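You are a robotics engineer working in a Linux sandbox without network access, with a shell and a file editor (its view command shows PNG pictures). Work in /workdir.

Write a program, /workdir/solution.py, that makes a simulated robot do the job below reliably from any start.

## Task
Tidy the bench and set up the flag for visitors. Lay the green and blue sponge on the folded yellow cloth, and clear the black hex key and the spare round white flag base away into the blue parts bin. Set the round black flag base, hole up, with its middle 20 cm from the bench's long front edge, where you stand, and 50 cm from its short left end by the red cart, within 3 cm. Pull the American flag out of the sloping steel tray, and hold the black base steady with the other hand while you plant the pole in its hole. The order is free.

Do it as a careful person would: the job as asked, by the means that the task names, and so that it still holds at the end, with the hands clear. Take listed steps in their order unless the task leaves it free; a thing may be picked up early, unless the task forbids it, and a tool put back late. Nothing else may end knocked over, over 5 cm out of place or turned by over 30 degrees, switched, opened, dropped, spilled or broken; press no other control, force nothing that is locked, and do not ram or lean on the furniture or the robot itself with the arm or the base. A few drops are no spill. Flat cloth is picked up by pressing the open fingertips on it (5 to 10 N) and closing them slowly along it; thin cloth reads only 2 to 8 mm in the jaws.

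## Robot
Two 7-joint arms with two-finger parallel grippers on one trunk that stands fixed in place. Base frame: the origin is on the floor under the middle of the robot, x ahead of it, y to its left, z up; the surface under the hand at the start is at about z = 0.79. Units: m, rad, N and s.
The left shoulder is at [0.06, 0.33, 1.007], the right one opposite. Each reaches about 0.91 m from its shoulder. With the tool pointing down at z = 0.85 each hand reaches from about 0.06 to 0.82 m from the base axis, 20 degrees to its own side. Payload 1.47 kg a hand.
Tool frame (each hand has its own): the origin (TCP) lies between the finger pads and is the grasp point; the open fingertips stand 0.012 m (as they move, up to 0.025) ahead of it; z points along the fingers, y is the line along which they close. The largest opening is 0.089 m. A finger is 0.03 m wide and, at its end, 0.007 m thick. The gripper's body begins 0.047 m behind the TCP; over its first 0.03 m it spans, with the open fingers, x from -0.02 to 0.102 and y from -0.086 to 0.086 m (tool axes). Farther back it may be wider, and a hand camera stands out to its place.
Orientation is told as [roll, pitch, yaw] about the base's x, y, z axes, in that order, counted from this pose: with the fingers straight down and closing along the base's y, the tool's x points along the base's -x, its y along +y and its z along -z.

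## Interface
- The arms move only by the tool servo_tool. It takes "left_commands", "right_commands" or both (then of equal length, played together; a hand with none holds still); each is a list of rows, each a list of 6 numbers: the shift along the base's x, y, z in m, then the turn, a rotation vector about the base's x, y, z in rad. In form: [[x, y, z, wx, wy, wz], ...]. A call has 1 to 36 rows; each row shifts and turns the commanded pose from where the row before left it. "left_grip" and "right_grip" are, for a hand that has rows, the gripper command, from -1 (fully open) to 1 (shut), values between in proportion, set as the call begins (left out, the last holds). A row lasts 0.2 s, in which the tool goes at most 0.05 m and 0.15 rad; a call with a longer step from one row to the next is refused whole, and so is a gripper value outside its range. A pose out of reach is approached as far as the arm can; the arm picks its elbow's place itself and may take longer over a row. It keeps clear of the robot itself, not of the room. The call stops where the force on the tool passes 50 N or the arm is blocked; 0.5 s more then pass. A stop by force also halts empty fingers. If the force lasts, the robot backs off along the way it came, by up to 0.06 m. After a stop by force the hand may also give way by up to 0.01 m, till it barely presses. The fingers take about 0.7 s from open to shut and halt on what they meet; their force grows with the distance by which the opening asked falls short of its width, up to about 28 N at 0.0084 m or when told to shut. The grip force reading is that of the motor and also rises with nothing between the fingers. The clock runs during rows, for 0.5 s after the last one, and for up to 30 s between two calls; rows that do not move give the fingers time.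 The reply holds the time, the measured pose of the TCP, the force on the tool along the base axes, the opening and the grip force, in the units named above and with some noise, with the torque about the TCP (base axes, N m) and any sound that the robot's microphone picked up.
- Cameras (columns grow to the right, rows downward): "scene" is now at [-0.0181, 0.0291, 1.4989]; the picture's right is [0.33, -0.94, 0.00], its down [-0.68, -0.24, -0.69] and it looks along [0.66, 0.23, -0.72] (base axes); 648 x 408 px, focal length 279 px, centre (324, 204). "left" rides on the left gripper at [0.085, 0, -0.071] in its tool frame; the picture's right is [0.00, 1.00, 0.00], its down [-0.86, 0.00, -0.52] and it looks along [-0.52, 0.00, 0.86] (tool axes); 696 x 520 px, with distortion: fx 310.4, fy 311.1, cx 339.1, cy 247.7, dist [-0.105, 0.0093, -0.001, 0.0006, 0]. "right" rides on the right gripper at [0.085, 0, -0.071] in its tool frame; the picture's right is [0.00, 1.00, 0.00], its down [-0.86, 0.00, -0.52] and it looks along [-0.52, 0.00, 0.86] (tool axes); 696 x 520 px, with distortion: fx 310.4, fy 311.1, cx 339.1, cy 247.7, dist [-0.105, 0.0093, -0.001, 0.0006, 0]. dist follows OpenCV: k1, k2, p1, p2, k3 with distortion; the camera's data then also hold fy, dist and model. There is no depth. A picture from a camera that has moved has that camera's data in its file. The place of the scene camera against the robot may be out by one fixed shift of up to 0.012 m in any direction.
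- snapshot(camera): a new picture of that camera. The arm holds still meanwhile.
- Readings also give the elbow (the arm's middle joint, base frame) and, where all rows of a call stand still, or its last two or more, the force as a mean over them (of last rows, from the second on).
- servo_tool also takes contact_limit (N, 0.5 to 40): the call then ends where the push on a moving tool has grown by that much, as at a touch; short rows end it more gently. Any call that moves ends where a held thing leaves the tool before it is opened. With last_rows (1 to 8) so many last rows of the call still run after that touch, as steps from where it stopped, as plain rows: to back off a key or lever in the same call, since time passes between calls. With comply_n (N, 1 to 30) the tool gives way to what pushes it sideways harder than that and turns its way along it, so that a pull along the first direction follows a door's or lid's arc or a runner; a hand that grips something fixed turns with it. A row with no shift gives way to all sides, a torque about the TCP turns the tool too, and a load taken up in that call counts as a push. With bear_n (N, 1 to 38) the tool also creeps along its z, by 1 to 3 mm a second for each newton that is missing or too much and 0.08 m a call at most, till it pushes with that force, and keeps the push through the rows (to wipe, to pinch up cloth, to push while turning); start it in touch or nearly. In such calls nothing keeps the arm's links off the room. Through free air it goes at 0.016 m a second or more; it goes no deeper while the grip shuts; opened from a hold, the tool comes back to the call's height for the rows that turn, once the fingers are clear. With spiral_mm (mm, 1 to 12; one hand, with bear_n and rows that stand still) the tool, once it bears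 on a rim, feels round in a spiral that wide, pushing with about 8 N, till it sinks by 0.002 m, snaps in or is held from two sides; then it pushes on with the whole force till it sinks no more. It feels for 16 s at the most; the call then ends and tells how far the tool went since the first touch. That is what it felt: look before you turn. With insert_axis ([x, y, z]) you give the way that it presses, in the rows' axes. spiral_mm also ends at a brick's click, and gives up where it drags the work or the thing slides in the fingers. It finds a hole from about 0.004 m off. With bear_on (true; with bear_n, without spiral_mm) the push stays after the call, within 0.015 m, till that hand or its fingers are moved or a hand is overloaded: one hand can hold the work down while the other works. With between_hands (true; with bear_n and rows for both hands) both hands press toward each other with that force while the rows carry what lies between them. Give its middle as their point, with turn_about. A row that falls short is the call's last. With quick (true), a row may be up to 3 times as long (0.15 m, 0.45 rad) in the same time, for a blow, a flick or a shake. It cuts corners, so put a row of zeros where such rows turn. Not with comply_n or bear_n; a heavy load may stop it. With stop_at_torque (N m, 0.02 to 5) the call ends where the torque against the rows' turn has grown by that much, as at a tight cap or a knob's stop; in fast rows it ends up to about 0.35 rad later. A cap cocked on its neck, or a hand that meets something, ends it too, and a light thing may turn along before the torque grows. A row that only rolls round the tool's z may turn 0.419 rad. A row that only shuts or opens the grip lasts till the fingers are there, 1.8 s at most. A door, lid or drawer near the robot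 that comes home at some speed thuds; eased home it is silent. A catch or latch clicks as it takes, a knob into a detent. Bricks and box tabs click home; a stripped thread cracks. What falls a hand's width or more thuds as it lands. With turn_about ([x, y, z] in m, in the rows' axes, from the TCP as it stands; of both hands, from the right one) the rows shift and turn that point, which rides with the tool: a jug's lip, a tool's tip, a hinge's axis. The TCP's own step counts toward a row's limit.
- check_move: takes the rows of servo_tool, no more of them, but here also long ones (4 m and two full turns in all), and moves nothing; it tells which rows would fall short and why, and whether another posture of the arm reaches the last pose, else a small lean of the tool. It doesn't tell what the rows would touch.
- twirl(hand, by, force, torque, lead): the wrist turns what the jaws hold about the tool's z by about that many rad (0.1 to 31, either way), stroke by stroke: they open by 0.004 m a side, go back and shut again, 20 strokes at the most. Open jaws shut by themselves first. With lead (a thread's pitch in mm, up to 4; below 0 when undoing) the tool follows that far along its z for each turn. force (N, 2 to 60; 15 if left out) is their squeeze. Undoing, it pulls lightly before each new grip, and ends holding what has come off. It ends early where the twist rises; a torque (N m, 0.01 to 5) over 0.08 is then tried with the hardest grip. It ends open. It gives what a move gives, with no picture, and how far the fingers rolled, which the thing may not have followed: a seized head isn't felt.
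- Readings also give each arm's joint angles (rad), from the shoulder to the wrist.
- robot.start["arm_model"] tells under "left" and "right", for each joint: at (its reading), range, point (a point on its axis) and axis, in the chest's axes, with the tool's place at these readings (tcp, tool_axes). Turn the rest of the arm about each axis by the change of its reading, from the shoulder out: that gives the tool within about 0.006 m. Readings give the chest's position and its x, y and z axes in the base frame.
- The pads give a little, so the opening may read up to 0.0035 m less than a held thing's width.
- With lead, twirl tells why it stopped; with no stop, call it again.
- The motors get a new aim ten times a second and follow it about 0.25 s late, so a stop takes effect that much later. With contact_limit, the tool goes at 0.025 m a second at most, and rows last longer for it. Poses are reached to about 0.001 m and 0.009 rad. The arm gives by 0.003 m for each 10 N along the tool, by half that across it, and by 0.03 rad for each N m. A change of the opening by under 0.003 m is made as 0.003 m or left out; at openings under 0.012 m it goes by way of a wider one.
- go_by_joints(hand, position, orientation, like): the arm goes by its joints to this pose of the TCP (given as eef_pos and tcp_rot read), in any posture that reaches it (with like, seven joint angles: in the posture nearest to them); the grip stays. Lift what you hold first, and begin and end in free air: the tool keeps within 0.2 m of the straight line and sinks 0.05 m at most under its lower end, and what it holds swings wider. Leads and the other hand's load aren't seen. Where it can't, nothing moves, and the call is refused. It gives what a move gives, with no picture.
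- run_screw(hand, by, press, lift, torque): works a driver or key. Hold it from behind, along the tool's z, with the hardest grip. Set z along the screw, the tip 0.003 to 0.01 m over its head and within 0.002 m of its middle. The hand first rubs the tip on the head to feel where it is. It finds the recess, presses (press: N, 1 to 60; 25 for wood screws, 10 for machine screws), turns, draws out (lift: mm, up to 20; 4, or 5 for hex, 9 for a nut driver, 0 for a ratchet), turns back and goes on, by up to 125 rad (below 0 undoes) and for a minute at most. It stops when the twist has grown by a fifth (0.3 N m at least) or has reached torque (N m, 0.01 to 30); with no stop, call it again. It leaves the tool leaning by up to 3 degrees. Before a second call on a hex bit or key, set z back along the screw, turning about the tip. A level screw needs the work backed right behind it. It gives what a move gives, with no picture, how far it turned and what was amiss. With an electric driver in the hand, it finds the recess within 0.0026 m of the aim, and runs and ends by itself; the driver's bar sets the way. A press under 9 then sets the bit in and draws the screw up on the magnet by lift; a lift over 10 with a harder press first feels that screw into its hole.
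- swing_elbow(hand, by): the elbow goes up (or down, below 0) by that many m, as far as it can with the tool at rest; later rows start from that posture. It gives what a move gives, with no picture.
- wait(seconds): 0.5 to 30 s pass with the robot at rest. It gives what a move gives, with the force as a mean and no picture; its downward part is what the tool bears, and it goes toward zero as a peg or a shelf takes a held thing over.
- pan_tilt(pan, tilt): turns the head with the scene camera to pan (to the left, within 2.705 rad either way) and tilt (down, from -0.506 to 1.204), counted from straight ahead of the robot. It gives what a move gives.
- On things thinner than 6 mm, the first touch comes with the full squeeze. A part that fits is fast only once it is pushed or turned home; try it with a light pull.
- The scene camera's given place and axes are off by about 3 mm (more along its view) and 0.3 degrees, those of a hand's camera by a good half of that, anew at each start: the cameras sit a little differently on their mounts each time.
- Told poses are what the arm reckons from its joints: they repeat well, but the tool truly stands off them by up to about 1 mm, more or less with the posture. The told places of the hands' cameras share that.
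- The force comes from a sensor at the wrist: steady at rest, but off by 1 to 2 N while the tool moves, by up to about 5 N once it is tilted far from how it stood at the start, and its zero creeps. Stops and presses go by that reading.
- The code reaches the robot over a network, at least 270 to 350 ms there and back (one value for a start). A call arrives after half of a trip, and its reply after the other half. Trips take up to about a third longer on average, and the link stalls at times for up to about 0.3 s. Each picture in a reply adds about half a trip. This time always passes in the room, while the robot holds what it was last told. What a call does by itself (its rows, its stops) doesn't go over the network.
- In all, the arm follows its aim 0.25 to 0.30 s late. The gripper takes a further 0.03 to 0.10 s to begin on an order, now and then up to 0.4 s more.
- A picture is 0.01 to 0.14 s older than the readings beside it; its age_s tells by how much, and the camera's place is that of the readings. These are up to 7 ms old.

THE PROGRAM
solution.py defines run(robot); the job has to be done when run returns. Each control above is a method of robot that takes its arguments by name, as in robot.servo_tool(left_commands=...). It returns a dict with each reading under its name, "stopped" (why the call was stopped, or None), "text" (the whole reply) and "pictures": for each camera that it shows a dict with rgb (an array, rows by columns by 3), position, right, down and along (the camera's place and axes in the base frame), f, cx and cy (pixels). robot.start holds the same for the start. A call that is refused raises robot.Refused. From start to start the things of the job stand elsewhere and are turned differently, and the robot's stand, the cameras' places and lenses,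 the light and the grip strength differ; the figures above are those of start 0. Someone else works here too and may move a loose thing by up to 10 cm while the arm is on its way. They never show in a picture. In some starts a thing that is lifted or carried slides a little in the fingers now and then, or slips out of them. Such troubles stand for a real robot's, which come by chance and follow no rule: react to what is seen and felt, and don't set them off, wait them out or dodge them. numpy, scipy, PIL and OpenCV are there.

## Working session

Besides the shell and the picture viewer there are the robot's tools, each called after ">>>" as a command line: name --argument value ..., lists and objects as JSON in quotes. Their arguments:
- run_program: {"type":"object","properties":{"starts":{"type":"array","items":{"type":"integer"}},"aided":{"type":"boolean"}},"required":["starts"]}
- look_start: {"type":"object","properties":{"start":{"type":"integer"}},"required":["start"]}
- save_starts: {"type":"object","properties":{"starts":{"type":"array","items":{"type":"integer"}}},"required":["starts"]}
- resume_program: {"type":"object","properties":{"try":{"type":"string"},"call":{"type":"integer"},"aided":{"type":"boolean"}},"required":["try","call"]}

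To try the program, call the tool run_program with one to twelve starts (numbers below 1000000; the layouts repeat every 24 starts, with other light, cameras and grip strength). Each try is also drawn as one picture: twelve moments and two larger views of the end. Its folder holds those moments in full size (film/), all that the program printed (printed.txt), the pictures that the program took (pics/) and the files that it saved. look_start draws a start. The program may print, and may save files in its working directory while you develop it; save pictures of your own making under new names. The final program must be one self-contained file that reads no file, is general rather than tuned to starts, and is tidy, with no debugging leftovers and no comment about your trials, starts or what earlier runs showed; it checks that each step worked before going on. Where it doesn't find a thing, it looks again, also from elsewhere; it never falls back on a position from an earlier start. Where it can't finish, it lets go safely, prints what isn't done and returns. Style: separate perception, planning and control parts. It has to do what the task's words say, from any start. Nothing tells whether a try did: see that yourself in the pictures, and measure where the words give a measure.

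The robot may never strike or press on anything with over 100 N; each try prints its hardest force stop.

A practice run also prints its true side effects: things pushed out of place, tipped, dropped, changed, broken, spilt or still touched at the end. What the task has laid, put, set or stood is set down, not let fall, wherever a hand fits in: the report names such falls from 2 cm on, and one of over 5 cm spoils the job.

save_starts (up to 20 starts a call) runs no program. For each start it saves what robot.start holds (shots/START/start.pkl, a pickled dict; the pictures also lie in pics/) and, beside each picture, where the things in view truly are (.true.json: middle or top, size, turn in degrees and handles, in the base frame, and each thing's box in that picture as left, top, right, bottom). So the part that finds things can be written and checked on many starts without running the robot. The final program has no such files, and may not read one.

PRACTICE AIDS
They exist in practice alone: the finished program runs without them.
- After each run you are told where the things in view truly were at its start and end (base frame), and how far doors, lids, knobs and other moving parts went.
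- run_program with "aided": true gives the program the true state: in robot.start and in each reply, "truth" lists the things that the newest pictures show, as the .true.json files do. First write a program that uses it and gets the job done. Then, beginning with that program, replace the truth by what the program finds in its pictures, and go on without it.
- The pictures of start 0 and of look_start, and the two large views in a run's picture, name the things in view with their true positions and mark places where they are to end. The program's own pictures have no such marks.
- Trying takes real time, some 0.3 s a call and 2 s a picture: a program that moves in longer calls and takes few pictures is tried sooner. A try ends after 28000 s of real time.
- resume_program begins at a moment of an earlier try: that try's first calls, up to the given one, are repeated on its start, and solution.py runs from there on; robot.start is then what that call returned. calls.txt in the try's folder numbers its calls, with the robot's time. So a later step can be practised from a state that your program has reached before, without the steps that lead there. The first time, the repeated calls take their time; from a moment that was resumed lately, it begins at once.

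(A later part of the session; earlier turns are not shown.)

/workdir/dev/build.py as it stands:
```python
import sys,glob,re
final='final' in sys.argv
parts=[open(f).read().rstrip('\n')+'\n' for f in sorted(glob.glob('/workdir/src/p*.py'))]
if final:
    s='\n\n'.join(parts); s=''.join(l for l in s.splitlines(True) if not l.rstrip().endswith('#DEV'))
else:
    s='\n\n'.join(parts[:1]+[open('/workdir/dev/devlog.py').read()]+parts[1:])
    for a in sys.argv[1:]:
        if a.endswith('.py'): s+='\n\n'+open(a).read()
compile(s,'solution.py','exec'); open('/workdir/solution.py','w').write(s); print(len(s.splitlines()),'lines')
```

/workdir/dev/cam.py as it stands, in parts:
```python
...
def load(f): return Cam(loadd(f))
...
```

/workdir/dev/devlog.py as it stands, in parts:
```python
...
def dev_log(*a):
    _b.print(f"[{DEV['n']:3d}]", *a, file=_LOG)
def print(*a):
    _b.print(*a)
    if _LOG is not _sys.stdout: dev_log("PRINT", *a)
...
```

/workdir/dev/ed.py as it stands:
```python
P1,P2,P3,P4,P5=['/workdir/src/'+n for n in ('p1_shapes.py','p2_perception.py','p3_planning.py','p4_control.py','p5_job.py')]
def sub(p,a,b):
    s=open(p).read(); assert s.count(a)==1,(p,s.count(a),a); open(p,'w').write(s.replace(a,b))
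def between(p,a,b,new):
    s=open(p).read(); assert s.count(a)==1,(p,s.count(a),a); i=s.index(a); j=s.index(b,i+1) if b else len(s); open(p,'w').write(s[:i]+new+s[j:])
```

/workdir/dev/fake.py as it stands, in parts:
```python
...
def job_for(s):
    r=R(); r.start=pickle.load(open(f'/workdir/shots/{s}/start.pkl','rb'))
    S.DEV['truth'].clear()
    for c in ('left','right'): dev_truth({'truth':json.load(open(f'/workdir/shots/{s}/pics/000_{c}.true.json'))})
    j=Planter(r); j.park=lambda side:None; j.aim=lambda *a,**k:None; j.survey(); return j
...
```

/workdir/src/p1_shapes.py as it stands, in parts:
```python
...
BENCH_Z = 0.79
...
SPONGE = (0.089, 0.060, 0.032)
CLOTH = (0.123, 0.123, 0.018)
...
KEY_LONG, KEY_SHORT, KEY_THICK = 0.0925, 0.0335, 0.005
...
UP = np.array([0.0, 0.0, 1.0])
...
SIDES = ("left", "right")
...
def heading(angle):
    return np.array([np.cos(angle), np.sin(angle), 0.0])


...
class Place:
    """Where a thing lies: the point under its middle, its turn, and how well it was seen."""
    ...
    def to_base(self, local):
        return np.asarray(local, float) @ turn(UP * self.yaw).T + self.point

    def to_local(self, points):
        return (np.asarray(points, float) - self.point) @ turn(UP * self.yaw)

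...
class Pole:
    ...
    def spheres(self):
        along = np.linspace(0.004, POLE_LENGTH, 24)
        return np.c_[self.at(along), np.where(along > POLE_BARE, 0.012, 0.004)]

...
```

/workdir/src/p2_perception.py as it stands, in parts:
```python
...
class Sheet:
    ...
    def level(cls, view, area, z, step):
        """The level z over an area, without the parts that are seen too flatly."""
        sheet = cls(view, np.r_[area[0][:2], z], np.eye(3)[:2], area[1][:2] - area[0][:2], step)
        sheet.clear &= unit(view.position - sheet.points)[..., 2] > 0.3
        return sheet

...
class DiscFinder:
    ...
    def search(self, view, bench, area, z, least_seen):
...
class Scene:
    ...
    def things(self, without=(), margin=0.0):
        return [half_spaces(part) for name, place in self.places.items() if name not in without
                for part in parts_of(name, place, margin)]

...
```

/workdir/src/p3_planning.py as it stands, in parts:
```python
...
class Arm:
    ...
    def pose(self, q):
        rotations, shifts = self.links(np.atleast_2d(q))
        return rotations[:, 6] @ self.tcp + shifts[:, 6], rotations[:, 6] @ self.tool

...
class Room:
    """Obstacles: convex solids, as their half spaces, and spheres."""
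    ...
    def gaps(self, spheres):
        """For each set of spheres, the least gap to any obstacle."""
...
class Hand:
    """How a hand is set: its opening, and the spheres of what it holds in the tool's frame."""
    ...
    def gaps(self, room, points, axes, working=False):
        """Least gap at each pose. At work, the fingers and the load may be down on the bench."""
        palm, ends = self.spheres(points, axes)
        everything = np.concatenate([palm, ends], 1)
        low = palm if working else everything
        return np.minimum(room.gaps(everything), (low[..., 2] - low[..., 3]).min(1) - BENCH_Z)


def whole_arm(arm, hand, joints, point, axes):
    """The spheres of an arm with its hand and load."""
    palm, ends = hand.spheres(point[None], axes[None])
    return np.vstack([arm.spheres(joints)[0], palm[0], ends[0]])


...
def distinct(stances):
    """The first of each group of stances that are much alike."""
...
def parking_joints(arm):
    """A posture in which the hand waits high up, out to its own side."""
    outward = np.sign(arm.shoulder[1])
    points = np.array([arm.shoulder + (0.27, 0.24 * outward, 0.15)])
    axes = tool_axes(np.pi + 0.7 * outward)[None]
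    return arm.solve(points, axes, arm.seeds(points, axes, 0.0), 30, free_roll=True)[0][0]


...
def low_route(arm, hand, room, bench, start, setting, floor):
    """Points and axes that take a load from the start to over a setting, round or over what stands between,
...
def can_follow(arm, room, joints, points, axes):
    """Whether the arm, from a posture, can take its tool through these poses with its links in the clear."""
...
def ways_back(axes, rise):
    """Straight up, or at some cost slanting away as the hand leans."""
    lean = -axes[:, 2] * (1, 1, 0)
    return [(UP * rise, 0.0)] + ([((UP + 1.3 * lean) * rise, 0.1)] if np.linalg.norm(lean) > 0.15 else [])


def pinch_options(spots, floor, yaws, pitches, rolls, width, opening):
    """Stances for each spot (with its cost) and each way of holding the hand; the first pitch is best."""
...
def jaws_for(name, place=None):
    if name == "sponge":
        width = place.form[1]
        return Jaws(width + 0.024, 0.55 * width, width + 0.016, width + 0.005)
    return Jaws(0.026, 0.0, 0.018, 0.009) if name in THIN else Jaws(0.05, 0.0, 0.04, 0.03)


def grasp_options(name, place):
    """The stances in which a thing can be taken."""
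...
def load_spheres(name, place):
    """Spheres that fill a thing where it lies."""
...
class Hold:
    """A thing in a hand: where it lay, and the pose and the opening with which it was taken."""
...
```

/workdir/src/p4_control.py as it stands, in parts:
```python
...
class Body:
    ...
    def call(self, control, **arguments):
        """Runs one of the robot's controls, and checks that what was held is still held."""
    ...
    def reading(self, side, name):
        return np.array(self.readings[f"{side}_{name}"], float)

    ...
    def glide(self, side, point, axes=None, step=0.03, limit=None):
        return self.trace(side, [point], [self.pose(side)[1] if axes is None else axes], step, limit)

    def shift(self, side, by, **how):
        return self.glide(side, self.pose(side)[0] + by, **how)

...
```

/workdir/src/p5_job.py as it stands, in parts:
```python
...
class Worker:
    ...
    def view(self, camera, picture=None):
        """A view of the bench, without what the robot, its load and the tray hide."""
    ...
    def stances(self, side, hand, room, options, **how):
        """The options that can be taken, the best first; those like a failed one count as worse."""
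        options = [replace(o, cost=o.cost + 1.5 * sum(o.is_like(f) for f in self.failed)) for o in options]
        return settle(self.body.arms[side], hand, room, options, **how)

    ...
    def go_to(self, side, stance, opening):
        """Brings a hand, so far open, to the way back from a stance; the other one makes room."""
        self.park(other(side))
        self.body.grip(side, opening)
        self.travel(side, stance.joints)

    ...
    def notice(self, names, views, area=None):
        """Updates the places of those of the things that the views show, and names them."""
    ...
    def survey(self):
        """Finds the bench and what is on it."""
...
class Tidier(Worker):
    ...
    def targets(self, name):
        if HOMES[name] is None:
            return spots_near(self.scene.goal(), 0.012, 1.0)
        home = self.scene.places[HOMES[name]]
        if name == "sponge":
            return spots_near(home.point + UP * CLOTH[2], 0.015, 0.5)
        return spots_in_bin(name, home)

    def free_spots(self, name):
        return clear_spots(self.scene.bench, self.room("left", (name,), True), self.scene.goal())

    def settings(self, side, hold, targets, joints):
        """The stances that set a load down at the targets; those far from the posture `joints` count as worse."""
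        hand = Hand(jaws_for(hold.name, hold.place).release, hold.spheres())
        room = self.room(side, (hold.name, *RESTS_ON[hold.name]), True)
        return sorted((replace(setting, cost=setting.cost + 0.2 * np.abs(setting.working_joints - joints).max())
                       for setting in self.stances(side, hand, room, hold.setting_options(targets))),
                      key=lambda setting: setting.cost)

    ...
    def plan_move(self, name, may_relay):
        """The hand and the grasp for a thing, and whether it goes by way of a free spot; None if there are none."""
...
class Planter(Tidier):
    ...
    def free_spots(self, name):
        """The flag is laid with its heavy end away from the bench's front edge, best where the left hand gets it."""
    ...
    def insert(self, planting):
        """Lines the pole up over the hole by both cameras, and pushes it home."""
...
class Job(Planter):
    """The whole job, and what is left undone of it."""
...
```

```bash
cd /workdir; python3 - <<'E'
import json,glob,numpy as np
rows={}
for s in range(12):
    T={}
    for c in ('scene','left','right'):
        t=json.load(open(f'shots/{s}/pics/000_{c}.true.json'))
        for x in (t['things'] if isinstance(t,dict) else t):
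            if isinstance(x,dict): T.setdefault(x['name'],[]).append(x)
    b=T['demo bench'][0]; bc=np.array((b.get('top') or b.get('centre'))[:2])
    for n in ('sponge','hex key','parts bin','folded cleaning cloth','flag desk stand'):
        seen=set()
        for x in T.get(n,[]):
            p=np.array(x['centre'][:2])-bc+(0.38,-0.69)
            k=(round(p[0],2),round(p[1],2),x.get('yaw'))
            if k not in seen and p[1]>-1: rows.setdefault(n,[]).append((s,*map(float,k[:2]),k[2]))
            seen.add(k)
    rows.setdefault('bench',[]).append((s,*map(float,(bc-(0.38,-0.69)).round(2)),b.get('yaw')))
for n,r in rows.items(): print(n,r)
E
for r in 22 31 32 38; do python3 dev/sum.py $r | grep -oE "=====.*|rate (sponge|key|white|black|bin|cloth) (0\.[0-3]|-|0\.0)[0-9]*" | tr '\n' ' '; echo; done
```

```text
sponge [(0, 0.4, -0.36, None), (1, 0.45, -0.4, None), (2, 0.54, -0.43, None), (3, 0.42, -0.35, None), (4, 0.4, -0.43, None), (5, 0.54, -0.49, None), (6, 0.3, -0.36, None), (7, 0.21, -0.53, None), (8, 0.46, -0.55, None), (9, 0.52, -0.45, None), (10, 0.4, -0.3, None), (11, 0.31, -0.64, None)]
hex key [(0, 0.31, -0.4, 82.0), (1, 0.19, -0.34, 34.0), (2, 0.33, -0.29, 49.0), (3, 0.14, -0.3, 1.0), (4, 0.27, -0.28, 97.0), (5, 0.21, -0.17, -124.0), (6, 0.2, -0.29, -91.0), (7, 0.09, -0.23, 95.0), (8, 0.41, -0.29, 162.0), (9, 0.11, -0.24, 73.0), (10, 0.23, -0.35, -90.0), (11, 0.4, -0.45, -61.0)]
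parts bin [(0, 0.05, -0.43, -3.0), (1, 0.07, -0.57, 100.0), (2, 0.09, -0.33, 107.0), (3, 0.07, -0.56, -100.0), (4, 0.07, -0.37, 91.0), (5, 0.08, -0.44, 159.0), (6, 0.06, -0.37, 143.0), (7, 0.06, -0.51, 11.0), (8, 0.07, -0.52, 8.0), (9, 0.09, -0.65, -63.0), (10, 0.09, -0.48, -4.0), (11, 0.06, -0.57, 37.0)]
folded cleaning cloth [(0, 0.17, -0.23, -106.0), (1, 0.13, -0.14, 21.0), (2, 0.19, -0.12, -44.0), (3, 0.07, -0.12, 99.0), (4, 0.08, -0.21, 15.0), (5, 0.06, -0.11, -135.0), (6, 0.15, -0.11, -150.0), (7, 0.09, -0.07, 130.0), (8, 0.07, -0.18, 37.0), (9, 0.27, -0.08, -147.0), (10, 0.11, -0.07, -28.0), (11, 0.14, -0.14, 58.0)]
flag desk stand [(0, 0.36, -0.52, 26.0), (0, 0.34, -0.2, -115.0), (1, 0.33, -0.55, 175.0), (1, 0.35, -0.14, -117.0), (2, 0.3, -0.59, 178.0), (2, 0.33, -0.14, 16.0), (3, 0.35, -0.56, -98.0), (3, 0.32, -0.23, 108.0), (4, 0.31, -0.56, 108.0), (4, 0.3, -0.15, -128.0), (5, 0.36, -0.5, -90.0), (5, 0.32, -0.2, 170.0), (6, 0.33, -0.48, 107.0), (6, 0.35, -0.21, -55.0), (7, 0.38, -0.56, -90.0), (7, 0.37, -0.15, 116.0), (8, 0.33, -0.59, -66.0), (8, 0.33, -0.16, 9.0), (9, 0.35, -0.56, -87.0), (9, 0.32, -0.23, -90.0), (10, 0.34, -0.59, -82.0), (10, 0.37, -0.15, 85.0), (11, 0.3, -0.4, 74.0), (11, 0.35, -0.15, 49.0)]
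bench [(0, 0.31, 0.53, -90.0), (1, 0.31, 0.43, -90.0), (2, 0.21, 0.73, -90.0), (3, 0.31, 0.43, -90.0), (4, 0.36, 0.68, -90.0), (5, 0.26, 0.68, -90.0), (6, 0.31, 0.53, -90.0), (7, 0.31, 0.53, -90.0), (8, 0.31, 0.43, -90.0), (9, 0.26, 0.48, -90.0), (10, 0.41, 0.43, -90.0), (11, 0.26, 0.48, -90.0)]
===== 3 ===== 4 ===== 8 rate key -0 ===== 9 ===== 10 ===== 11 
===== 24 rate white 0.0 ===== 25 ===== 26 rate key -0 ===== 27 ===== 28 ===== 29 ===== 30 ===== 31 ===== 32 ===== 33 ===== 34 ===== 35 rate black 0.3805172 
===== 27 ===== 31 ===== 33 ===== 34 ===== 48 ===== 49 ===== 50 rate key -0 rate key 0.092289257 ===== 51 ===== 52 ===== 53 ===== 56 rate key 0.045409202 ===== 58 
===== 72 ===== 73 ===== 74 ===== 75 ===== 76 ===== 77 ===== 78 ===== 79 ===== 80 rate key 0.100495368 ===== 81 ===== 82 rate key -0 ===== 83 rate key -0 
```

```bash
cd /workdir; cat > dev/mc2.py <<'E'
# things near the tray's overhang: is there a plan, and a low route out?
import sys,os; os.environ['DEVOUT']='1'
sys.path.insert(0,'/workdir/dev'); from fake import *
from builtins import print
S.dev_log=lambda *a:None
REG={'sponge':((0.40,0.62),(-0.52,-0.28)),'key':((0.38,0.52),(-0.48,-0.2)),'black':((0.38,0.48),(-0.5,-0.3)),'white':((0.36,0.46),(-0.33,-0.05))}
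def parked(j):
    j.body.spheres=lambda side:whole_arm(j.body.arms[side],Hand(0.05),q:=parking_joints(j.body.arms[side]),*(x[0] for x in j.body.arms[side].pose(q)))
def route_of(j,n,plan):
    side,g,relay=plan; pl=j.scene.places.pop(n); hold=Hold(n,pl,g.point,g.axes); arm=j.body.arms[side]
    sts=j.settings(side,hold,j.free_spots(n) if relay else j.targets(n),g.working_joints); room=j.room(side); res='HIGH'
    for k,c in enumerate(distinct(sts)[:6]):
        r=c.cost<sts[0].cost+1.5 and low_route(arm,Hand(jaws_for(n,pl).squeeze+0.005,hold.spheres()),room,j.scene.bench,(g.point+lift_of(g),g.axes),c,g.point[2])
        if r and can_follow(arm,j.room(side,('trunk',)),g.working_joints,*r): res='low'; break
    j.scene.places[n]=pl; return res
lift_of=getattr(S,'first_lift',lambda g:g.back*0.012/g.back[2])
if __name__=='__main__':
  n,count=sys.argv[1],int(sys.argv[2]); tot=[0,0,0]
  for s in map(int,sys.argv[3:]):
    j=job_for(s); rng=np.random.default_rng(s); parked(j)
    if n!='sponge': j.scene.places['sponge']=Place(j.scene.places['cloth'].point+UP*CLOTH[2],0,1,SPONGE)
    form={'sponge':SPONGE,'key':1}.get(n); k=0
    room=Room(j.scene.tray+j.scene.surrounds+j.scene.things((n,)),np.zeros((0,4)))
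    while k<count:
        (x0,x1),(y0,y1)=REG[n]; p=Place(j.scene.bench.to_base((rng.uniform(x0,x1),rng.uniform(y0,y1),0)),rng.uniform(-np.pi,np.pi),1,form)
        if room.gaps(load_spheres(n,p)[None])[0]<0.005: continue
        k+=1; j.scene.places[n]=p; t=time.time(); plan=j.plan_move(n,True); t=time.time()-t
        r=plan and route_of(j,n,plan); tot[0 if not plan else 1 if r=='HIGH' else 2]+=1
        print(s,n,j.scene.bench.to_local(p.point)[:2].round(3),round(np.degrees(p.yaw)),'NONE' if not plan else f"{plan[0][0]}{'R'*plan[2]} {plan[1].cost:.1f} z {plan[1].axes[:,2].round(2)} xz {plan[1].axes[2,0]:.2f} yz {plan[1].axes[2,1]:.2f} back {plan[1].back[2]:.2f} {r}",f'{t:.1f}s',flush=True)
  print('none/high/low',tot)
E
(OMP_NUM_THREADS=1 timeout 560 python3 dev/mc2.py sponge 6 0 1 2 4 9 10 > /tmp/mc_a.txt 2>&1 &) ; OMP_NUM_THREADS=1 timeout 560 python3 dev/mc2.py key 6 0 2 3 4 8 11 > /tmp/mc_b.txt 2>&1; sleep 15; cat /tmp/mc_a.txt /tmp/mc_b.txt
```

```text
0 sponge [ 0.54  -0.455] -165 l 1.6 z [ 0.65  0.17 -0.74] xz 0.67 yz 0.00 back 0.11 low 1.3s
0 sponge [ 0.404 -0.325] 149 l 1.7 z [ 0.43 -0.26 -0.87] xz -0.50 yz 0.00 back 0.11 low 1.2s
0 sponge [ 0.533 -0.345] 16 l 4.7 z [ 0.59  0.33 -0.73] xz -0.67 yz 0.12 back 0.11 low 1.1s
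0 sponge [ 0.606 -0.324] -179 NONE 1.6s
0 sponge [ 0.589 -0.512] 83 NONE 1.7s
0 sponge [ 0.466 -0.419] -170 l 0.8 z [ 0.49  0.09 -0.87] xz -0.50 yz 0.00 back 0.11 low 1.6s
1 sponge [ 0.609 -0.445] -28 NONE 1.8s
1 sponge [ 0.582 -0.422] 18 NONE 1.9s
1 sponge [ 0.406 -0.339] 14 l 0.9 z [ 0.49  0.12 -0.87] xz -0.50 yz 0.00 back 0.11 low 1.6s
1 sponge [ 0.5   -0.488] -35 r 1.8 z [ 0.49 -0.15 -0.86] xz -0.50 yz 0.14 back 0.11 low 1.7s
1 sponge [ 0.445 -0.457] 90 r 1.3 z [ 0.16  0.26 -0.95] xz -0.26 yz -0.15 back 0.11 low 2.1s
1 sponge [ 0.462 -0.404] 173 l 1.5 z [ 0.5  -0.06 -0.87] xz -0.50 yz 0.00 back 0.11 low 1.4s
2 sponge [ 0.458 -0.448] 113 l 0.3 z [ 0.  0. -1.] xz 0.00 yz 0.00 back 0.11 low 1.7s
2 sponge [ 0.42  -0.376] 82 l 0.8 z [ 0.07  0.5  -0.87] xz -0.50 yz 0.00 back 0.11 low 1.6s
2 sponge [ 0.441 -0.507] -81 l 0.0 z [ 0.  0. -1.] xz 0.00 yz 0.00 back 0.11 low 1.9s
2 sponge [ 0.545 -0.385] -126 l 1.3 z [ 0.29  0.4  -0.87] xz -0.50 yz 0.00 back 0.11 low 1.2s
2 sponge [ 0.495 -0.359] -28 NONE 1.5s
2 sponge [ 0.486 -0.475] -55 l 0.0 z [ 0.  0. -1.] xz 0.00 yz 0.00 back 0.11 low 1.6s
4 sponge [ 0.607 -0.397] 171 NONE 1.4s
4 sponge [ 0.418 -0.374] -44 l 2.7 z [ 0.58 -0.35 -0.73] xz 0.67 yz -0.12 back 0.11 low 1.0s
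4 sponge [ 0.576 -0.478] 134 NONE 1.4s
4 sponge [ 0.495 -0.331] 174 NONE 1.4s
4 sponge [ 0.439 -0.374] 74 l 1.6 z [ 0.29  0.43 -0.86] xz -0.50 yz -0.14 back 0.11 low 1.0s
4 sponge [ 0.607 -0.36 ] -132 NONE 1.5s
9 sponge [ 0.591 -0.451] 37 r 2.2 z [ 0.53  0.4  -0.74] xz 0.67 yz 0.00 back 0.11 low 1.3s
9 sponge [ 0.571 -0.348] 150 NONE 1.6s
9 sponge [ 0.496 -0.404] -157 l 1.3 z [ 0.46  0.2  -0.87] xz -0.50 yz 0.00 back 0.11 low 1.4s
9 sponge [ 0.401 -0.321] 174 l 0.9 z [ 0.5  -0.05 -0.87] xz -0.50 yz 0.00 back 0.11 low 1.4s
9 sponge [ 0.573 -0.444] 74 r 3.4 z [ 0.47  0.53 -0.71] xz 0.67 yz 0.23 back 0.11 low 1.0s
9 sponge [ 0.466 -0.342] -79 r 3.0 z [ 0.19  0.68 -0.71] xz -0.67 yz -0.23 back 0.11 low 2.0s
10 sponge [ 0.61 -0.47] 118 NONE 1.6s
10 sponge [ 0.433 -0.397] -131 r 2.6 z [ 0.44  0.5  -0.74] xz 0.67 yz 0.00 back 0.11 low 1.5s
10 sponge [ 0.527 -0.339] 118 NONE 1.6s
10 sponge [ 0.605 -0.485] 88 NONE 1.6s
10 sponge [ 0.588 -0.446] 169 NONE 1.6s
10 sponge [ 0.514 -0.443] -78 NONE 1.6s
none/high/low [15, 0, 21]
0 key [ 0.469 -0.404] -165 l 0.3 z [ 0.36  0.1  -0.93] xz -0.37 yz 0.00 back 0.11 low 2.7s
0 key [ 0.5   -0.471] 83 NONE 0.4s
0 key [ 0.422 -0.362] -170 l 0.4 z [ 0.37  0.07 -0.93] xz -0.37 yz 0.00 back 0.11 low 2.4s
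0 key [ 0.397 -0.292] 53 l 0.9 z [ 0.23  0.3  -0.93] xz -0.37 yz 0.00 back 0.11 low 1.8s
0 key [ 0.466 -0.373] 179 l 1.4 z [ 0.53 -0.01 -0.85] xz -0.53 yz 0.00 back 0.11 low 0.7s
0 key [ 0.476 -0.371] -131 l 0.5 z [ 0.35  0.4  -0.85] xz -0.53 yz 0.00 back 0.11 low 1.2s
2 key [ 0.417 -0.396] 113 l 0.1 z [-0.15  0.34 -0.93] xz -0.37 yz 0.00 back 0.11 low 2.2s
2 key [ 0.393 -0.312] 82 l 0.8 z [ 0.07  0.53 -0.85] xz -0.53 yz 0.00 back 0.11 low 1.5s
2 key [ 0.406 -0.465] -81 l 0.0 z [-0.06  0.37 -0.93] xz -0.37 yz 0.00 back 0.11 low 3.0s
2 key [ 0.435 -0.428] -55 l 0.0 z [-0.21  0.31 -0.93] xz -0.37 yz 0.00 back 0.11 low 1.6s
2 key [ 0.477 -0.45 ] -142 l 0.1 z [ 0.3   0.23 -0.93] xz -0.37 yz 0.00 back 0.11 low 1.8s
2 key [ 0.408 -0.232] 65 lR 3.4 z [ 0.29  0.61 -0.74] xz 0.67 yz 0.00 back 0.11 low 1.4s
3 key [ 0.392 -0.414] 108 l 1.5 z [ 0.17 -0.5  -0.85] xz -0.53 yz 0.00 back 0.11 low 1.6s
3 key [ 0.462 -0.454] -24 r 0.4 z [ 0.48 -0.22 -0.85] xz -0.53 yz 0.00 back 0.11 low 4.2s
3 key [ 0.447 -0.435] 84 r 1.2 z [ 0.05  0.53 -0.85] xz -0.53 yz 0.00 back 0.11 low 1.3s
3 key [ 0.396 -0.37 ] 6 r 0.2 z [ 0.37  0.04 -0.93] xz -0.37 yz 0.00 back 0.11 low 3.2s
3 key [ 0.514 -0.4  ] 53 r 2.2 z [ 0.32  0.43 -0.85] xz -0.53 yz 0.00 back 0.11 low 0.6s
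3 key [ 0.477 -0.398] -179 r 0.7 z [ 0.53  0.   -0.85] xz -0.53 yz 0.00 back 0.11 low 2.4s
4 key [ 0.512 -0.337] 171 NONE 0.3s
4 key [ 0.391 -0.31 ] -44 l 0.5 z [ 0.27 -0.26 -0.93] xz -0.37 yz 0.00 back 0.11 low 0.8s
4 key [ 0.492 -0.431] 134 NONE 0.4s
4 key [ 0.405 -0.31 ] 74 l 1.0 z [ 0.15  0.51 -0.85] xz -0.53 yz 0.00 back 0.11 low 1.2s
4 key [ 0.45  -0.342] 0 lR 2.3 z [ 0.67  0.   -0.74] xz -0.67 yz 0.00 back 0.11 low 1.3s
4 key [ 0.514 -0.382] -99 NONE 0.4s
8 key [ 0.441 -0.376] -141 l 0.2 z [ 0.29  0.23 -0.93] xz -0.37 yz 0.00 back 0.11 low 1.9s
8 key [ 0.447 -0.412] -87 NONE 0.4s
8 key [ 0.406 -0.426] 113 lR 1.5 z [ 0.26 -0.62 -0.74] xz -0.67 yz 0.00 back 0.11 low 1.3s
8 key [ 0.439 -0.408] 33 r 0.4 z [ 0.32  0.2  -0.93] xz -0.37 yz 0.00 back 0.11 low 2.5s
8 key [ 0.401 -0.376] -78 NONE 0.6s
8 key [ 0.382 -0.429] -38 r 0.1 z [ 0.3  -0.23 -0.93] xz -0.37 yz 0.00 back 0.11 low 3.3s
11 key [ 0.398 -0.34 ] 37 l 0.6 z [ 0.3   0.22 -0.93] xz -0.37 yz 0.00 back 0.11 low 0.9s
11 key [ 0.384 -0.439] 154 r 0.1 z [ 0.34 -0.16 -0.93] xz -0.37 yz 0.00 back 0.11 low 4.4s
11 key [ 0.39  -0.444] 161 r 0.1 z [ 0.36 -0.12 -0.93] xz -0.37 yz 0.00 back 0.11 low 4.1s
11 key [ 0.467 -0.377] 4 rR 2.4 z [ 0.67  0.05 -0.74] xz 0.67 yz 0.00 back 0.11 low 1.7s
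11 key [ 0.473 -0.403] -130 r 0.2 z [ 0.24  0.29 -0.93] xz -0.37 yz 0.00 back 0.11 low 1.5s
11 key [ 0.494 -0.326] 173 NONE 0.3s
none/high/low [7, 0, 29]
```

```bash
cd /workdir; cat > /tmp/e4.py <<'E'
import sys; sys.path.insert(0,'/workdir/dev')
from ed import *
between(P3,"def ways_back(","def pinch_options(",'''def ways_back(axes, rise):
    """Straight up, or at some cost slanting away as the hand leans; for one that leans far, also nearly level."""
    lean = -axes[:, 2] * (1, 1, 0)
    ways = [(UP * rise, 0.0), ((UP + 1.3 * lean) * rise, 0.1), ((0.4 * UP + 1.3 * lean) * rise, 0.4)]
    return ways[:1 + np.searchsorted((0.15, 0.6), np.linalg.norm(lean))]


''')
between(P3,"def grasp_options(","def load_spheres(",'''def grasp_options(name, place):
    """The stances in which a thing can be taken. The costly ones serve far off and under the tray."""
    z, opening = place.point[2], jaws_for(name, place).meet
    both_ways = place.yaw + np.array([0, np.pi])
    if name == "sponge":
        length, width, height = place.form
        floor, pitches = z + max(0.003, height - 0.03), (0, 15, 30, 42, -15, -30, -42, -52, -62)
        spots = [(place.to_base((s * length, 0, 0)), 2.5 * abs(s)) for s in (0, -0.17, 0.17)]
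        ends = [(place.to_base((s * length, 0, 0)), 1.5) for s in (-0.3, 0.3)]
        return (pinch_options(spots, floor, both_ways, pitches, (0, -9, 9, -18, 18), width - 0.01, opening)
                + pinch_options(ends, floor, np.r_[both_ways, both_ways - 0.35, both_ways + 0.35], pitches[3:],
                                (0, -16, 16), width - 0.01, opening))
    if name == "key":
        spots = [(place.to_base((s, 0, 0)), 20 * abs(s - 0.008)) for s in (0.008, -0.006, 0.02, -0.02, -0.033)]
        short_arm = [(place.to_base((KEY_LONG / 2, place.form * 0.022, 0)), 1.5)]
        steep = (32, 42, -32, -42, -52, -62)
        return (pinch_options(spots, z + 0.001, both_ways, (22, 0, -22, *steep), (0,), KEY_THICK, opening)
                + pinch_options(short_arm, z + 0.001, both_ways + np.pi / 2, steep, (0,), KEY_THICK, opening))
    return pinch_options([(place.point, 0.0)], z + 0.012, np.arange(24) * np.pi / 12,
                         (0, 12, 24, 36, -12, -24, -36, -48), (0,), 0.024, opening)


''')
E
python3 /tmp/e4.py; python3 dev/build.py
(OMP_NUM_THREADS=1 timeout 560 python3 dev/mc2.py sponge 6 0 1 2 4 9 10 > /tmp/mc_a.txt 2>&1 &) ; OMP_NUM_THREADS=1 timeout 560 python3 dev/mc2.py key 6 0 2 3 4 8 11 > /tmp/mc_b.txt 2>&1; sleep 45; cat /tmp/mc_a.txt /tmp/mc_b.txt
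```

```text
2621 lines
0 sponge [ 0.54  -0.455] -165 l 1.6 z [ 0.65  0.17 -0.74] xz 0.67 yz 0.00 back 0.11 low 3.4s
0 sponge [ 0.404 -0.325] 149 l 1.7 z [ 0.43 -0.26 -0.87] xz -0.50 yz 0.00 back 0.11 low 3.1s
0 sponge [ 0.533 -0.345] 16 l 2.7 z [ 0.54  0.39 -0.74] xz -0.67 yz 0.00 back 0.11 low 2.6s
0 sponge [ 0.606 -0.324] -179 NONE 4.4s
0 sponge [ 0.589 -0.512] 83 NONE 4.2s
0 sponge [ 0.466 -0.419] -170 l 0.8 z [ 0.49  0.09 -0.87] xz -0.50 yz 0.00 back 0.11 low 3.5s
1 sponge [ 0.609 -0.445] -28 NONE 4.8s
1 sponge [ 0.582 -0.422] 18 r 3.0 z [ 0.62  0.48 -0.62] xz 0.79 yz 0.00 back 0.11 low 3.1s
1 sponge [ 0.406 -0.339] 14 l 0.9 z [ 0.49  0.12 -0.87] xz -0.50 yz 0.00 back 0.11 low 4.4s
1 sponge [ 0.5   -0.488] -35 r 1.8 z [ 0.49 -0.15 -0.86] xz -0.50 yz 0.14 back 0.11 low 4.1s
1 sponge [ 0.445 -0.457] 90 r 1.3 z [ 0.16  0.26 -0.95] xz -0.26 yz -0.15 back 0.11 low 4.4s
1 sponge [ 0.462 -0.404] 173 l 1.5 z [ 0.5  -0.06 -0.87] xz -0.50 yz 0.00 back 0.11 low 4.1s
2 sponge [ 0.458 -0.448] 113 l 0.3 z [ 0.  0. -1.] xz 0.00 yz 0.00 back 0.11 low 3.5s
2 sponge [ 0.42  -0.376] 82 l 0.8 z [ 0.07  0.5  -0.87] xz -0.50 yz 0.00 back 0.11 low 3.1s
2 sponge [ 0.441 -0.507] -81 l 0.0 z [ 0.  0. -1.] xz 0.00 yz 0.00 back 0.11 low 3.4s
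2 sponge [ 0.545 -0.385] -126 l 1.3 z [ 0.29  0.4  -0.87] xz -0.50 yz 0.00 back 0.11 low 2.9s
2 sponge [ 0.495 -0.359] -28 l 4.5 z [ 0.67  0.19 -0.71] xz -0.67 yz 0.20 back 0.04 HIGH 2.5s
2 sponge [ 0.486 -0.475] -55 l 0.0 z [ 0.  0. -1.] xz 0.00 yz 0.00 back 0.11 low 3.5s
4 sponge [ 0.607 -0.397] 171 l 6.3 z [ 0.87  0.18 -0.47] xz 0.88 yz 0.00 back 0.04 HIGH 5.0s
4 sponge [ 0.418 -0.374] -44 l 2.4 z [ 0.72 -0.33 -0.62] xz 0.79 yz 0.00 back 0.11 low 2.5s
4 sponge [ 0.576 -0.478] 134 l 3.9 z [ 0.8  -0.09 -0.59] xz 0.79 yz -0.17 back 0.11 low 2.0s
4 sponge [ 0.495 -0.331] 174 l 5.5 z [ 0.55  0.43 -0.71] xz -0.67 yz 0.20 back 0.04 low 4.6s
4 sponge [ 0.439 -0.374] 74 l 1.6 z [ 0.29  0.43 -0.86] xz -0.50 yz -0.14 back 0.11 low 2.8s
4 sponge [ 0.607 -0.36 ] -132 NONE 4.1s
9 sponge [ 0.591 -0.451] 37 r 1.9 z [ 0.53  0.4  -0.74] xz 0.67 yz 0.00 back 0.11 low 3.4s
9 sponge [ 0.571 -0.348] 150 NONE 4.4s
9 sponge [ 0.496 -0.404] -157 l 1.3 z [ 0.46  0.2  -0.87] xz -0.50 yz 0.00 back 0.11 low 4.3s
9 sponge [ 0.401 -0.321] 174 l 0.9 z [ 0.5  -0.05 -0.87] xz -0.50 yz 0.00 back 0.11 low 3.4s
9 sponge [ 0.573 -0.444] 74 r 2.2 z [ 0.46  0.64 -0.62] xz 0.79 yz 0.00 back 0.11 low 2.8s
9 sponge [ 0.466 -0.342] -79 r 2.9 z [ 0.14  0.87 -0.47] xz 0.88 yz 0.00 back 0.11 low 3.3s
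10 sponge [ 0.61 -0.47] 118 NONE 4.6s
10 sponge [ 0.433 -0.397] -131 r 2.2 z [ 0.44  0.5  -0.74] xz 0.67 yz 0.00 back 0.11 low 3.3s
10 sponge [ 0.527 -0.339] 118 NONE 4.4s
10 sponge [ 0.605 -0.485] 88 NONE 4.3s
10 sponge [ 0.588 -0.446] 169 NONE 4.6s
10 sponge [ 0.514 -0.443] -78 NONE 4.4s
none/high/low [10, 2, 24]
0 key [ 0.469 -0.404] -165 l 0.3 z [ 0.36  0.1  -0.93] xz -0.37 yz 0.00 back 0.11 low 4.4s
0 key [ 0.5   -0.471] 83 lR 1.9 z [ 0.53 -0.07 -0.85] xz -0.53 yz 0.00 back 0.11 low 2.2s
0 key [ 0.422 -0.362] -170 l 0.4 z [ 0.37  0.07 -0.93] xz -0.37 yz 0.00 back 0.11 low 4.0s
0 key [ 0.397 -0.292] 53 l 0.9 z [ 0.23  0.3  -0.93] xz -0.37 yz 0.00 back 0.11 low 3.0s
0 key [ 0.466 -0.373] 179 l 1.4 z [ 0.53 -0.01 -0.85] xz -0.53 yz 0.00 back 0.11 low 1.3s
0 key [ 0.476 -0.371] -131 l 0.5 z [ 0.35  0.4  -0.85] xz -0.53 yz 0.00 back 0.11 low 2.0s
2 key [ 0.417 -0.396] 113 l 0.1 z [-0.15  0.34 -0.93] xz -0.37 yz 0.00 back 0.11 low 3.0s
2 key [ 0.393 -0.312] 82 l 1.0 z [ 0.05  0.37 -0.93] xz -0.37 yz 0.00 back 0.11 low 2.4s
2 key [ 0.406 -0.465] -81 l 0.0 z [-0.06  0.37 -0.93] xz -0.37 yz 0.00 back 0.11 low 2.5s
2 key [ 0.435 -0.428] -55 l 0.0 z [-0.21  0.31 -0.93] xz -0.37 yz 0.00 back 0.11 low 1.9s
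2 key [ 0.477 -0.45 ] -142 l 0.1 z [ 0.3   0.23 -0.93] xz -0.37 yz 0.00 back 0.11 low 1.8s
2 key [ 0.408 -0.232] 65 l 2.2 z [ 0.23  0.48 -0.85] xz -0.53 yz 0.00 back 0.11 low 1.1s
3 key [ 0.392 -0.414] 108 l 1.5 z [ 0.17 -0.5  -0.85] xz -0.53 yz 0.00 back 0.11 low 3.1s
3 key [ 0.462 -0.454] -24 r 0.4 z [ 0.48 -0.22 -0.85] xz -0.53 yz 0.00 back 0.11 low 5.9s
3 key [ 0.447 -0.435] 84 r 1.2 z [ 0.05  0.53 -0.85] xz -0.53 yz 0.00 back 0.11 low 3.8s
3 key [ 0.396 -0.37 ] 6 r 0.2 z [ 0.37  0.04 -0.93] xz -0.37 yz 0.00 back 0.11 low 5.3s
3 key [ 0.514 -0.4  ] 53 r 1.7 z [ 0.32  0.43 -0.85] xz -0.53 yz 0.00 back 0.11 low 1.3s
3 key [ 0.477 -0.398] -179 r 0.7 z [ 0.53  0.   -0.85] xz -0.53 yz 0.00 back 0.11 low 3.7s
4 key [ 0.512 -0.337] 171 NONE 0.9s
4 key [ 0.391 -0.31 ] -44 l 0.5 z [ 0.27 -0.26 -0.93] xz -0.37 yz 0.00 back 0.11 low 1.8s
4 key [ 0.492 -0.431] 134 lR 1.6 z [ 0.38  0.37 -0.85] xz -0.53 yz 0.00 back 0.11 low 1.7s
4 key [ 0.405 -0.31 ] 74 l 1.2 z [ 0.1   0.36 -0.93] xz -0.37 yz 0.00 back 0.11 low 2.0s
4 key [ 0.45  -0.342] 0 l 1.7 z [ 0.53  0.   -0.85] xz -0.53 yz 0.00 back 0.11 low 0.7s
4 key [ 0.514 -0.382] -99 lR 2.7 z [ 0.78 -0.13 -0.62] xz 0.79 yz 0.00 back 0.11 low 1.7s
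8 key [ 0.441 -0.376] -141 l 0.2 z [ 0.29  0.23 -0.93] xz -0.37 yz 0.00 back 0.11 low 2.5s
8 key [ 0.447 -0.412] -87 r 1.6 z [ 0.53  0.02 -0.85] xz -0.53 yz 0.00 back 0.11 low 1.5s
8 key [ 0.406 -0.426] 113 lR 1.5 z [ 0.31 -0.73 -0.62] xz 0.79 yz 0.00 back 0.11 low 3.3s
8 key [ 0.439 -0.408] 33 r 0.4 z [ 0.32  0.2  -0.93] xz -0.37 yz 0.00 back 0.11 low 3.1s
8 key [ 0.401 -0.376] -78 r 1.6 z [ 0.52  0.11 -0.85] xz -0.53 yz 0.00 back 0.11 low 1.8s
8 key [ 0.382 -0.429] -38 r 0.1 z [ 0.3  -0.23 -0.93] xz -0.37 yz 0.00 back 0.11 low 4.0s
11 key [ 0.398 -0.34 ] 37 l 0.6 z [ 0.3   0.22 -0.93] xz -0.37 yz 0.00 back 0.11 low 1.8s
11 key [ 0.384 -0.439] 154 r 0.1 z [ 0.34 -0.16 -0.93] xz -0.37 yz 0.00 back 0.11 low 5.1s
11 key [ 0.39  -0.444] 161 r 0.1 z [ 0.36 -0.12 -0.93] xz -0.37 yz 0.00 back 0.11 low 5.3s
11 key [ 0.467 -0.377] 4 rR 1.8 z [ 0.67  0.05 -0.74] xz 0.67 yz 0.00 back 0.11 low 4.7s
11 key [ 0.473 -0.403] -130 r 0.2 z [ 0.24  0.29 -0.93] xz -0.37 yz 0.00 back 0.11 low 3.2s
11 key [ 0.494 -0.326] 173 rR 3.2 z [ 0.06  0.53 -0.85] xz -0.53 yz 0.00 back 0.11 low 1.9s
none/high/low [1, 0, 35]
```

```bash
cd /workdir; cat > dev/exp14.py <<'E'
def run(robot):
    """Does a fingertip on the sponge's top drag it?"""
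    job = Job(robot); job.survey(); sc, body = job.scene, job.body
    for pitch, extra, way in ((-52, 0.0, -1), (-52, 0.002, 1), (-62, 0.004, -1), (42, 0.002, 1)):
        p = sc.places["sponge"]
        opts = pinch_options([(p.point, 0.0)], BENCH_Z + 0.032, np.pi * (pitch < 0) + np.array([0, 0.3, -0.3, 0.6]), (pitch,), (0,), 0.0, 0.0)
        side, st = min([(s, x) for s in SIDES for x in job.stances(s, Hand(0.0), job.room(s, ("sponge",), True), opts)[:1]], key=lambda c: c[1].cost)
        job.go_to(side, st, 0.0)
        body.glide(side, st.point + UP * 0.012, step=0.004, limit=4)
        body.glide(side, st.point - UP * 0.012, step=0.001, limit=3)
        if extra: body.shift(side, -UP * extra)
        body.call("wait", seconds=0.5); dev_log("F", body.reading(side, "ft_force"), "z", body.pose(side)[0][2] - st.point[2])
        body.shift(side, way * 0.06 * heading(0), step=0.004, limit=15)
        body.shift(side, st.back)
        job.notice(["sponge"], [job.view(side)]) or job.search("sponge", p.point)
        dev_log("MOVED", pitch, extra, sc.places["sponge"].point - p.point, np.degrees(sc.places["sponge"].yaw - p.yaw))
E
python3 dev/build.py dev/exp14.py
```

```text
2639 lines
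```

>>> run_program --starts '[11]' --aided true

```text
start 11: the program ran to its end; ended at 137 s after 48 calls; force stops 0; side effects: none; picture: runs/043_start11/film.png
truly, at the start (base frame, m): sponge middle [0.572, -0.157, 0.806]; folded cleaning cloth middle [0.4, 0.344, 0.8], turned 58.0 degrees; flag desk stand middle [0.562, 0.082, 0.806], turned 74.0 degrees; demo bench top [0.64, -0.21, 0.79], turned -90.0 degrees; small american flag middle [0.728, 0.232, 1.081], turned 124.0 degrees; black stand's hole top [0.562, 0.082, 0.797], turned 74.0 degrees; flag desk stand middle [0.607, 0.329, 0.806], turned 49.0 degrees; parts bin middle [0.318, -0.091, 0.822], turned 37.0 degrees; hex key middle [0.662, 0.03, 0.792], turned -61.0 degrees; bolt middle [0.306, -0.1, 0.803], turned 127.0 degrees; nut middle [0.348, -0.094, 0.798], turned 127.0 degrees; washer middle [0.321, -0.058, 0.795], turned 127.0 degrees
truly, at the end (base frame, m): sponge middle [0.569, -0.158, 0.806]; folded cleaning cloth middle [0.4, 0.344, 0.8], turned 58.0 degrees; flag desk stand middle [0.562, 0.082, 0.806], turned 74.0 degrees; demo bench top [0.64, -0.21, 0.79], turned -90.0 degrees; small american flag middle [0.728, 0.232, 1.081], turned 124.0 degrees; black stand's hole top [0.562, 0.082, 0.797], turned 74.0 degrees; flag desk stand middle [0.607, 0.329, 0.806], turned 49.0 degrees; parts bin middle [0.293, -0.084, 0.822], turned 32.0 degrees; hex key middle [0.662, 0.03, 0.792], turned -61.0 degrees; locating pin middle [0.598, -0.227, 0.845], turned -90.0 degrees; locating pin middle [0.598, -0.245, 0.845], turned -90.0 degrees; locating pin middle [0.598, -0.263, 0.845], turned -90.0 degrees; pin block middle [0.58, -0.254, 0.803], turned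 -90.0 degrees; locating pin middle [0.598, -0.281, 0.845], turned -90.0 degrees; kitchen scale tare button middle [0.694, -0.289, 0.809], slid to -0.0 (shut 0.0, open 0.002); kitchen scale middle [0.78, -0.234, 0.799], turned -90.0 degrees
truly, parts that move: button slides from 0 (shut) to 2 (open) mm: -0 at the start, -0 to -0 on the way, -0 at the end; turntable plate turns from 0 (shut) to 360 (open) degrees: 0 at the start, 0 to 0 on the way, 0 at the end; kitchen scale tare button slides from 0 (shut) to 2 (open) mm: -0 at the start, -0 to -0 on the way, -0 at the end
```

```bash
cd /workdir; tail -n +12 runs/043_start11/log.txt | cut -c1-200
```

```text
[  3]    servo r {'right_grip': 1.0} p [ 0.3298 -0.5696  1.1565] w 0.0 gf 19.2 F [-0.1  0.1  0. ] t 15.9 cpu 7  
[  4]    go_by r  p [ 0.5076 -0.5096  1.0761] w 0.0 gf 19.3 F [ 0.6 -0.2 -0.5] t 18.3 cpu 7  
[  5]    go_by r  p [ 0.5627 -0.1556  0.9586] w 0.0 gf 19.3 F [-0.8  0.8 -0.6] t 20.6 cpu 7  
[  6]    servo r {'contact_limit': 4} p [ 0.5632 -0.1554  0.861 ] w 0.0 gf 19.3 F [-0.7  0.7 -0.4] t 26.4 cpu 7  
[  7]    servo r {'contact_limit': 3} p [ 0.5629 -0.1551  0.8423] w 0.0 gf 19.4 F [-0.8  0.8  2.2] t 32.0 cpu 7 STOP stopped in row 24 (right hand): the force on the tool changed by as much as was ask
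[  8]    wait r {'seconds': 0.5} p [ 0.5629 -0.1551  0.8424] w 0.0 gf 19.3 F [-0.7  0.7  2.2] t 33.4 cpu 7  
[  8] F [-0.7  0.7  2.2] z -0.006503867449579537
[  9]    servo r {'contact_limit': 15} p [ 0.5026 -0.1559  0.8422] w 0.0 gf 18.8 F [0.8 0.8 2.3] t 37.5 cpu 7  
[ 10]    servo r  p [ 0.5015 -0.1562  0.9514] w 0.0 gf 19.3 F [ 0.3  0.8 -0.3] t 39.2 cpu 7  
[ 11]    snap right
[ 11] seen sponge None
[ 12]    go_by r  p [ 0.5805 -0.1624  1.0587] w 0.0 gf 19.5 F [ 0.  -0.1 -0.2] t 42.8 cpu 7  
[ 13]    snap right
[ 13] rate cloth 0.9352818371607515
[ 13] seen sponge [ 0.5101 -0.1595  0.79  ] yaw 20 q 0.94 (0.089, 0.06, 0.032) err [-2.9 -1.5] tyaw None tilt None
[ 13] MOVED -52 0.0 [-0.0633 -0.0006  0.    ] 7.184785521365676
[ 14]    servo r {'right_grip': 1.0} p [ 0.5802 -0.1626  1.0585] w 0.0 gf 19.4 F [-0.1  0.  -0.3] t 45.7 cpu 8  
[ 15]    go_by r  p [ 0.5422 -0.0389  1.0547] w 0.0 gf 19.5 F [-0.9  0.9  0.4] t 48.4 cpu 8  
[ 16]    go_by r  p [ 0.501  -0.166   0.9589] w 0.0 gf 18.8 F [-1.3  1.3  0. ] t 51.1 cpu 8  
[ 17]    servo r {'contact_limit': 4} p [ 0.5014 -0.1653  0.8611] w 0.0 gf 19.2 F [-1.6  1.2 -0.2] t 57.0 cpu 8  
[ 18]    servo r {'contact_limit': 3} p [ 0.5011 -0.1658  0.8427] w 0.0 gf 19.5 F [-1.5  1.1  2.5] t 62.3 cpu 8 STOP stopped in row 22 (right hand): the force on the tool changed by as much as was ask
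[ 19]    servo r  p [ 0.5014 -0.1658  0.841 ] w 0.0 gf 19.1 F [-1.6  1.1  3.5] t 63.4 cpu 8  
[ 20]    wait r {'seconds': 0.5} p [ 0.5014 -0.1658  0.8409] w 0.0 gf 18.7 F [-1.5  1.1  3.4] t 64.7 cpu 8  
[ 20] F [-1.5  1.1  3.4] z -0.008003867449579594
[ 21]    servo r {'contact_limit': 15} p [ 0.56   -0.1655  0.8407] w 0.0 gf 19.0 F [-3.   1.   3.5] t 68.6 cpu 8  
[ 22]    servo r  p [ 0.5605 -0.166   0.9497] w 0.0 gf 19.0 F [-1.2  0.8  0. ] t 70.2 cpu 8  
[ 23]    snap right
[ 23] seen sponge None
[ 24]    go_by r  p [ 0.5166 -0.1564  1.0585] w 0.0 gf 20.1 F [-0.3  0.1 -0.1] t 74.6 cpu 9  
[ 25]    snap right
[ 25] seen bin [ 0.3133 -0.0926  0.79  ] yaw 307 q 0.95 None err [-4.7 -1.6] tyaw 37.0 tilt 0
[ 25] seen sponge [ 0.5711 -0.159   0.79  ] yaw 22 q 0.87 (0.089, 0.06, 0.032) err [ 1.1 -1. ] tyaw None tilt None
[ 25] MOVED -52 0.002 [0.0611 0.0005 0.    ] 1.6272702912214312
[ 26]    servo r {'right_grip': 1.0} p [ 0.5166 -0.1561  1.0585] w 0.0 gf 19.7 F [-0.4  0.2 -0.1] t 77.7 cpu 10  
[ 27]    go_by r  p [ 0.5576 -0.1549  0.957 ] w 0.0 gf 19.4 F [-0.4  0.9 -0.6] t 81.5 cpu 10  
[ 28]    servo r {'contact_limit': 4} p [ 0.5584 -0.1549  0.8594] w 0.0 gf 18.9 F [-0.7  1.  -0.4] t 87.3 cpu 10  
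[ 29]    servo r {'contact_limit': 3} p [ 0.5579 -0.1549  0.8402] w 0.0 gf 18.7 F [-0.9  1.   2.2] t 92.8 cpu 10 STOP stopped in row 23 (right hand): the force on the tool changed by as much as was as
[ 30]    servo r  p [ 0.5582 -0.1549  0.8376] w 0.0 gf 19.1 F [-0.9  1.1  3.8] t 93.9 cpu 10  
[ 31]    wait r {'seconds': 0.5} p [ 0.5581 -0.155   0.8374] w 0.0 gf 19.0 F [-0.8  1.1  3.9] t 95.2 cpu 10  
[ 31] F [-0.8  1.1  3.9] z -0.00934626718113829
[ 32]    servo r {'contact_limit': 15} p [ 0.4996 -0.1548  0.8376] w 0.0 gf 19.0 F [1.5 0.7 3.4] t 99.1 cpu 10  
[ 33]    servo r  p [ 0.4979 -0.1551  0.9454] w 0.0 gf 19.1 F [-0.7  1.1 -0.5] t 100.9 cpu 10  
[ 34]    snap right
[ 34] seen sponge None
[ 35]    go_by r  p [ 0.5776 -0.1629  1.0584] w 0.0 gf 19.6 F [-0.1 -0.2  0. ] t 104.7 cpu 10  
[ 36]    snap right
[ 36] rate cloth 0.9253893516841724
[ 36] seen sponge [ 0.5089 -0.1596  0.79  ] yaw 24 q 0.93 (0.089, 0.06, 0.032) err [-2.1 -1.6] tyaw None tilt None
[ 36] MOVED -62 0.004 [-0.0623 -0.0006  0.    ] 2.0626480624709624
[ 37]    go_by r  p [ 0.3289 -0.5696  1.1566] w 0.0 gf 19.1 F [-0.1 -0.1  0. ] t 108.3 cpu 11  
[ 38]    servo l {'left_grip': 1.0} p [0.3299 0.5705 1.1573] w 0.0 gf 18.5 F [ 0.2 -0.4  0.2] t 110.6 cpu 11  
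[ 39]    go_by l  p [0.3784 0.4538 1.2902] w 0.0 gf 18.6 F [-0.3 -0.2  0.3] t 112.7 cpu 11  
[ 40]    go_by l  p [0.5802 0.2202 1.1588] w 0.0 gf 18.7 F [ 0.5 -0.4  0. ] t 114.4 cpu 11  
[ 41]    go_by l  p [ 0.5021 -0.1639  0.9585] w 0.0 gf 18.2 F [ 0.2 -0.4 -0.2] t 116.2 cpu 11  
[ 42]    servo l {'contact_limit': 4} p [ 0.5023 -0.164   0.8628] w 0.0 gf 18.0 F [ 0.  -0.5  0.3] t 122.0 cpu 11  
[ 43]    servo l {'contact_limit': 3} p [ 0.5024 -0.1647  0.8437] w 0.0 gf 18.8 F [-0.1 -0.1  2.9] t 127.6 cpu 11 STOP stopped in row 24 (left hand): the force on the tool changed by as much as was as
[ 44]    servo l  p [ 0.5023 -0.1651  0.8421] w 0.0 gf 19.2 F [ 0.1 -0.1  3.3] t 128.7 cpu 11  
[ 45]    wait r {'seconds': 0.5} p [ 0.3296 -0.5699  1.1569] w 0.0 gf 19.4 F [ 0.  -0.1  0. ] t 130.1 cpu 11  
[ 45] F [ 0.  -0.3  3.5] z -0.008144007319579094
[ 46]    servo l {'contact_limit': 15} p [ 0.5616 -0.1654  0.8422] w 0.0 gf 19.4 F [-1.6 -0.6  3.2] t 134.2 cpu 11  
[ 47]    servo l  p [ 0.5632 -0.1638  0.9503] w 0.0 gf 18.4 F [ 0.1 -0.4  0.2] t 136.0 cpu 11  
[ 48]    snap left
[ 48] seen sponge [ 0.5672 -0.1582  0.79  ] yaw 23 q 0.87 (0.089, 0.06, 0.032) err [-1.8 -0.2] tyaw None tilt None
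[ 48] MOVED 42 0.002 [0.0584 0.0015 0.    ] -0.6875493541569885
```

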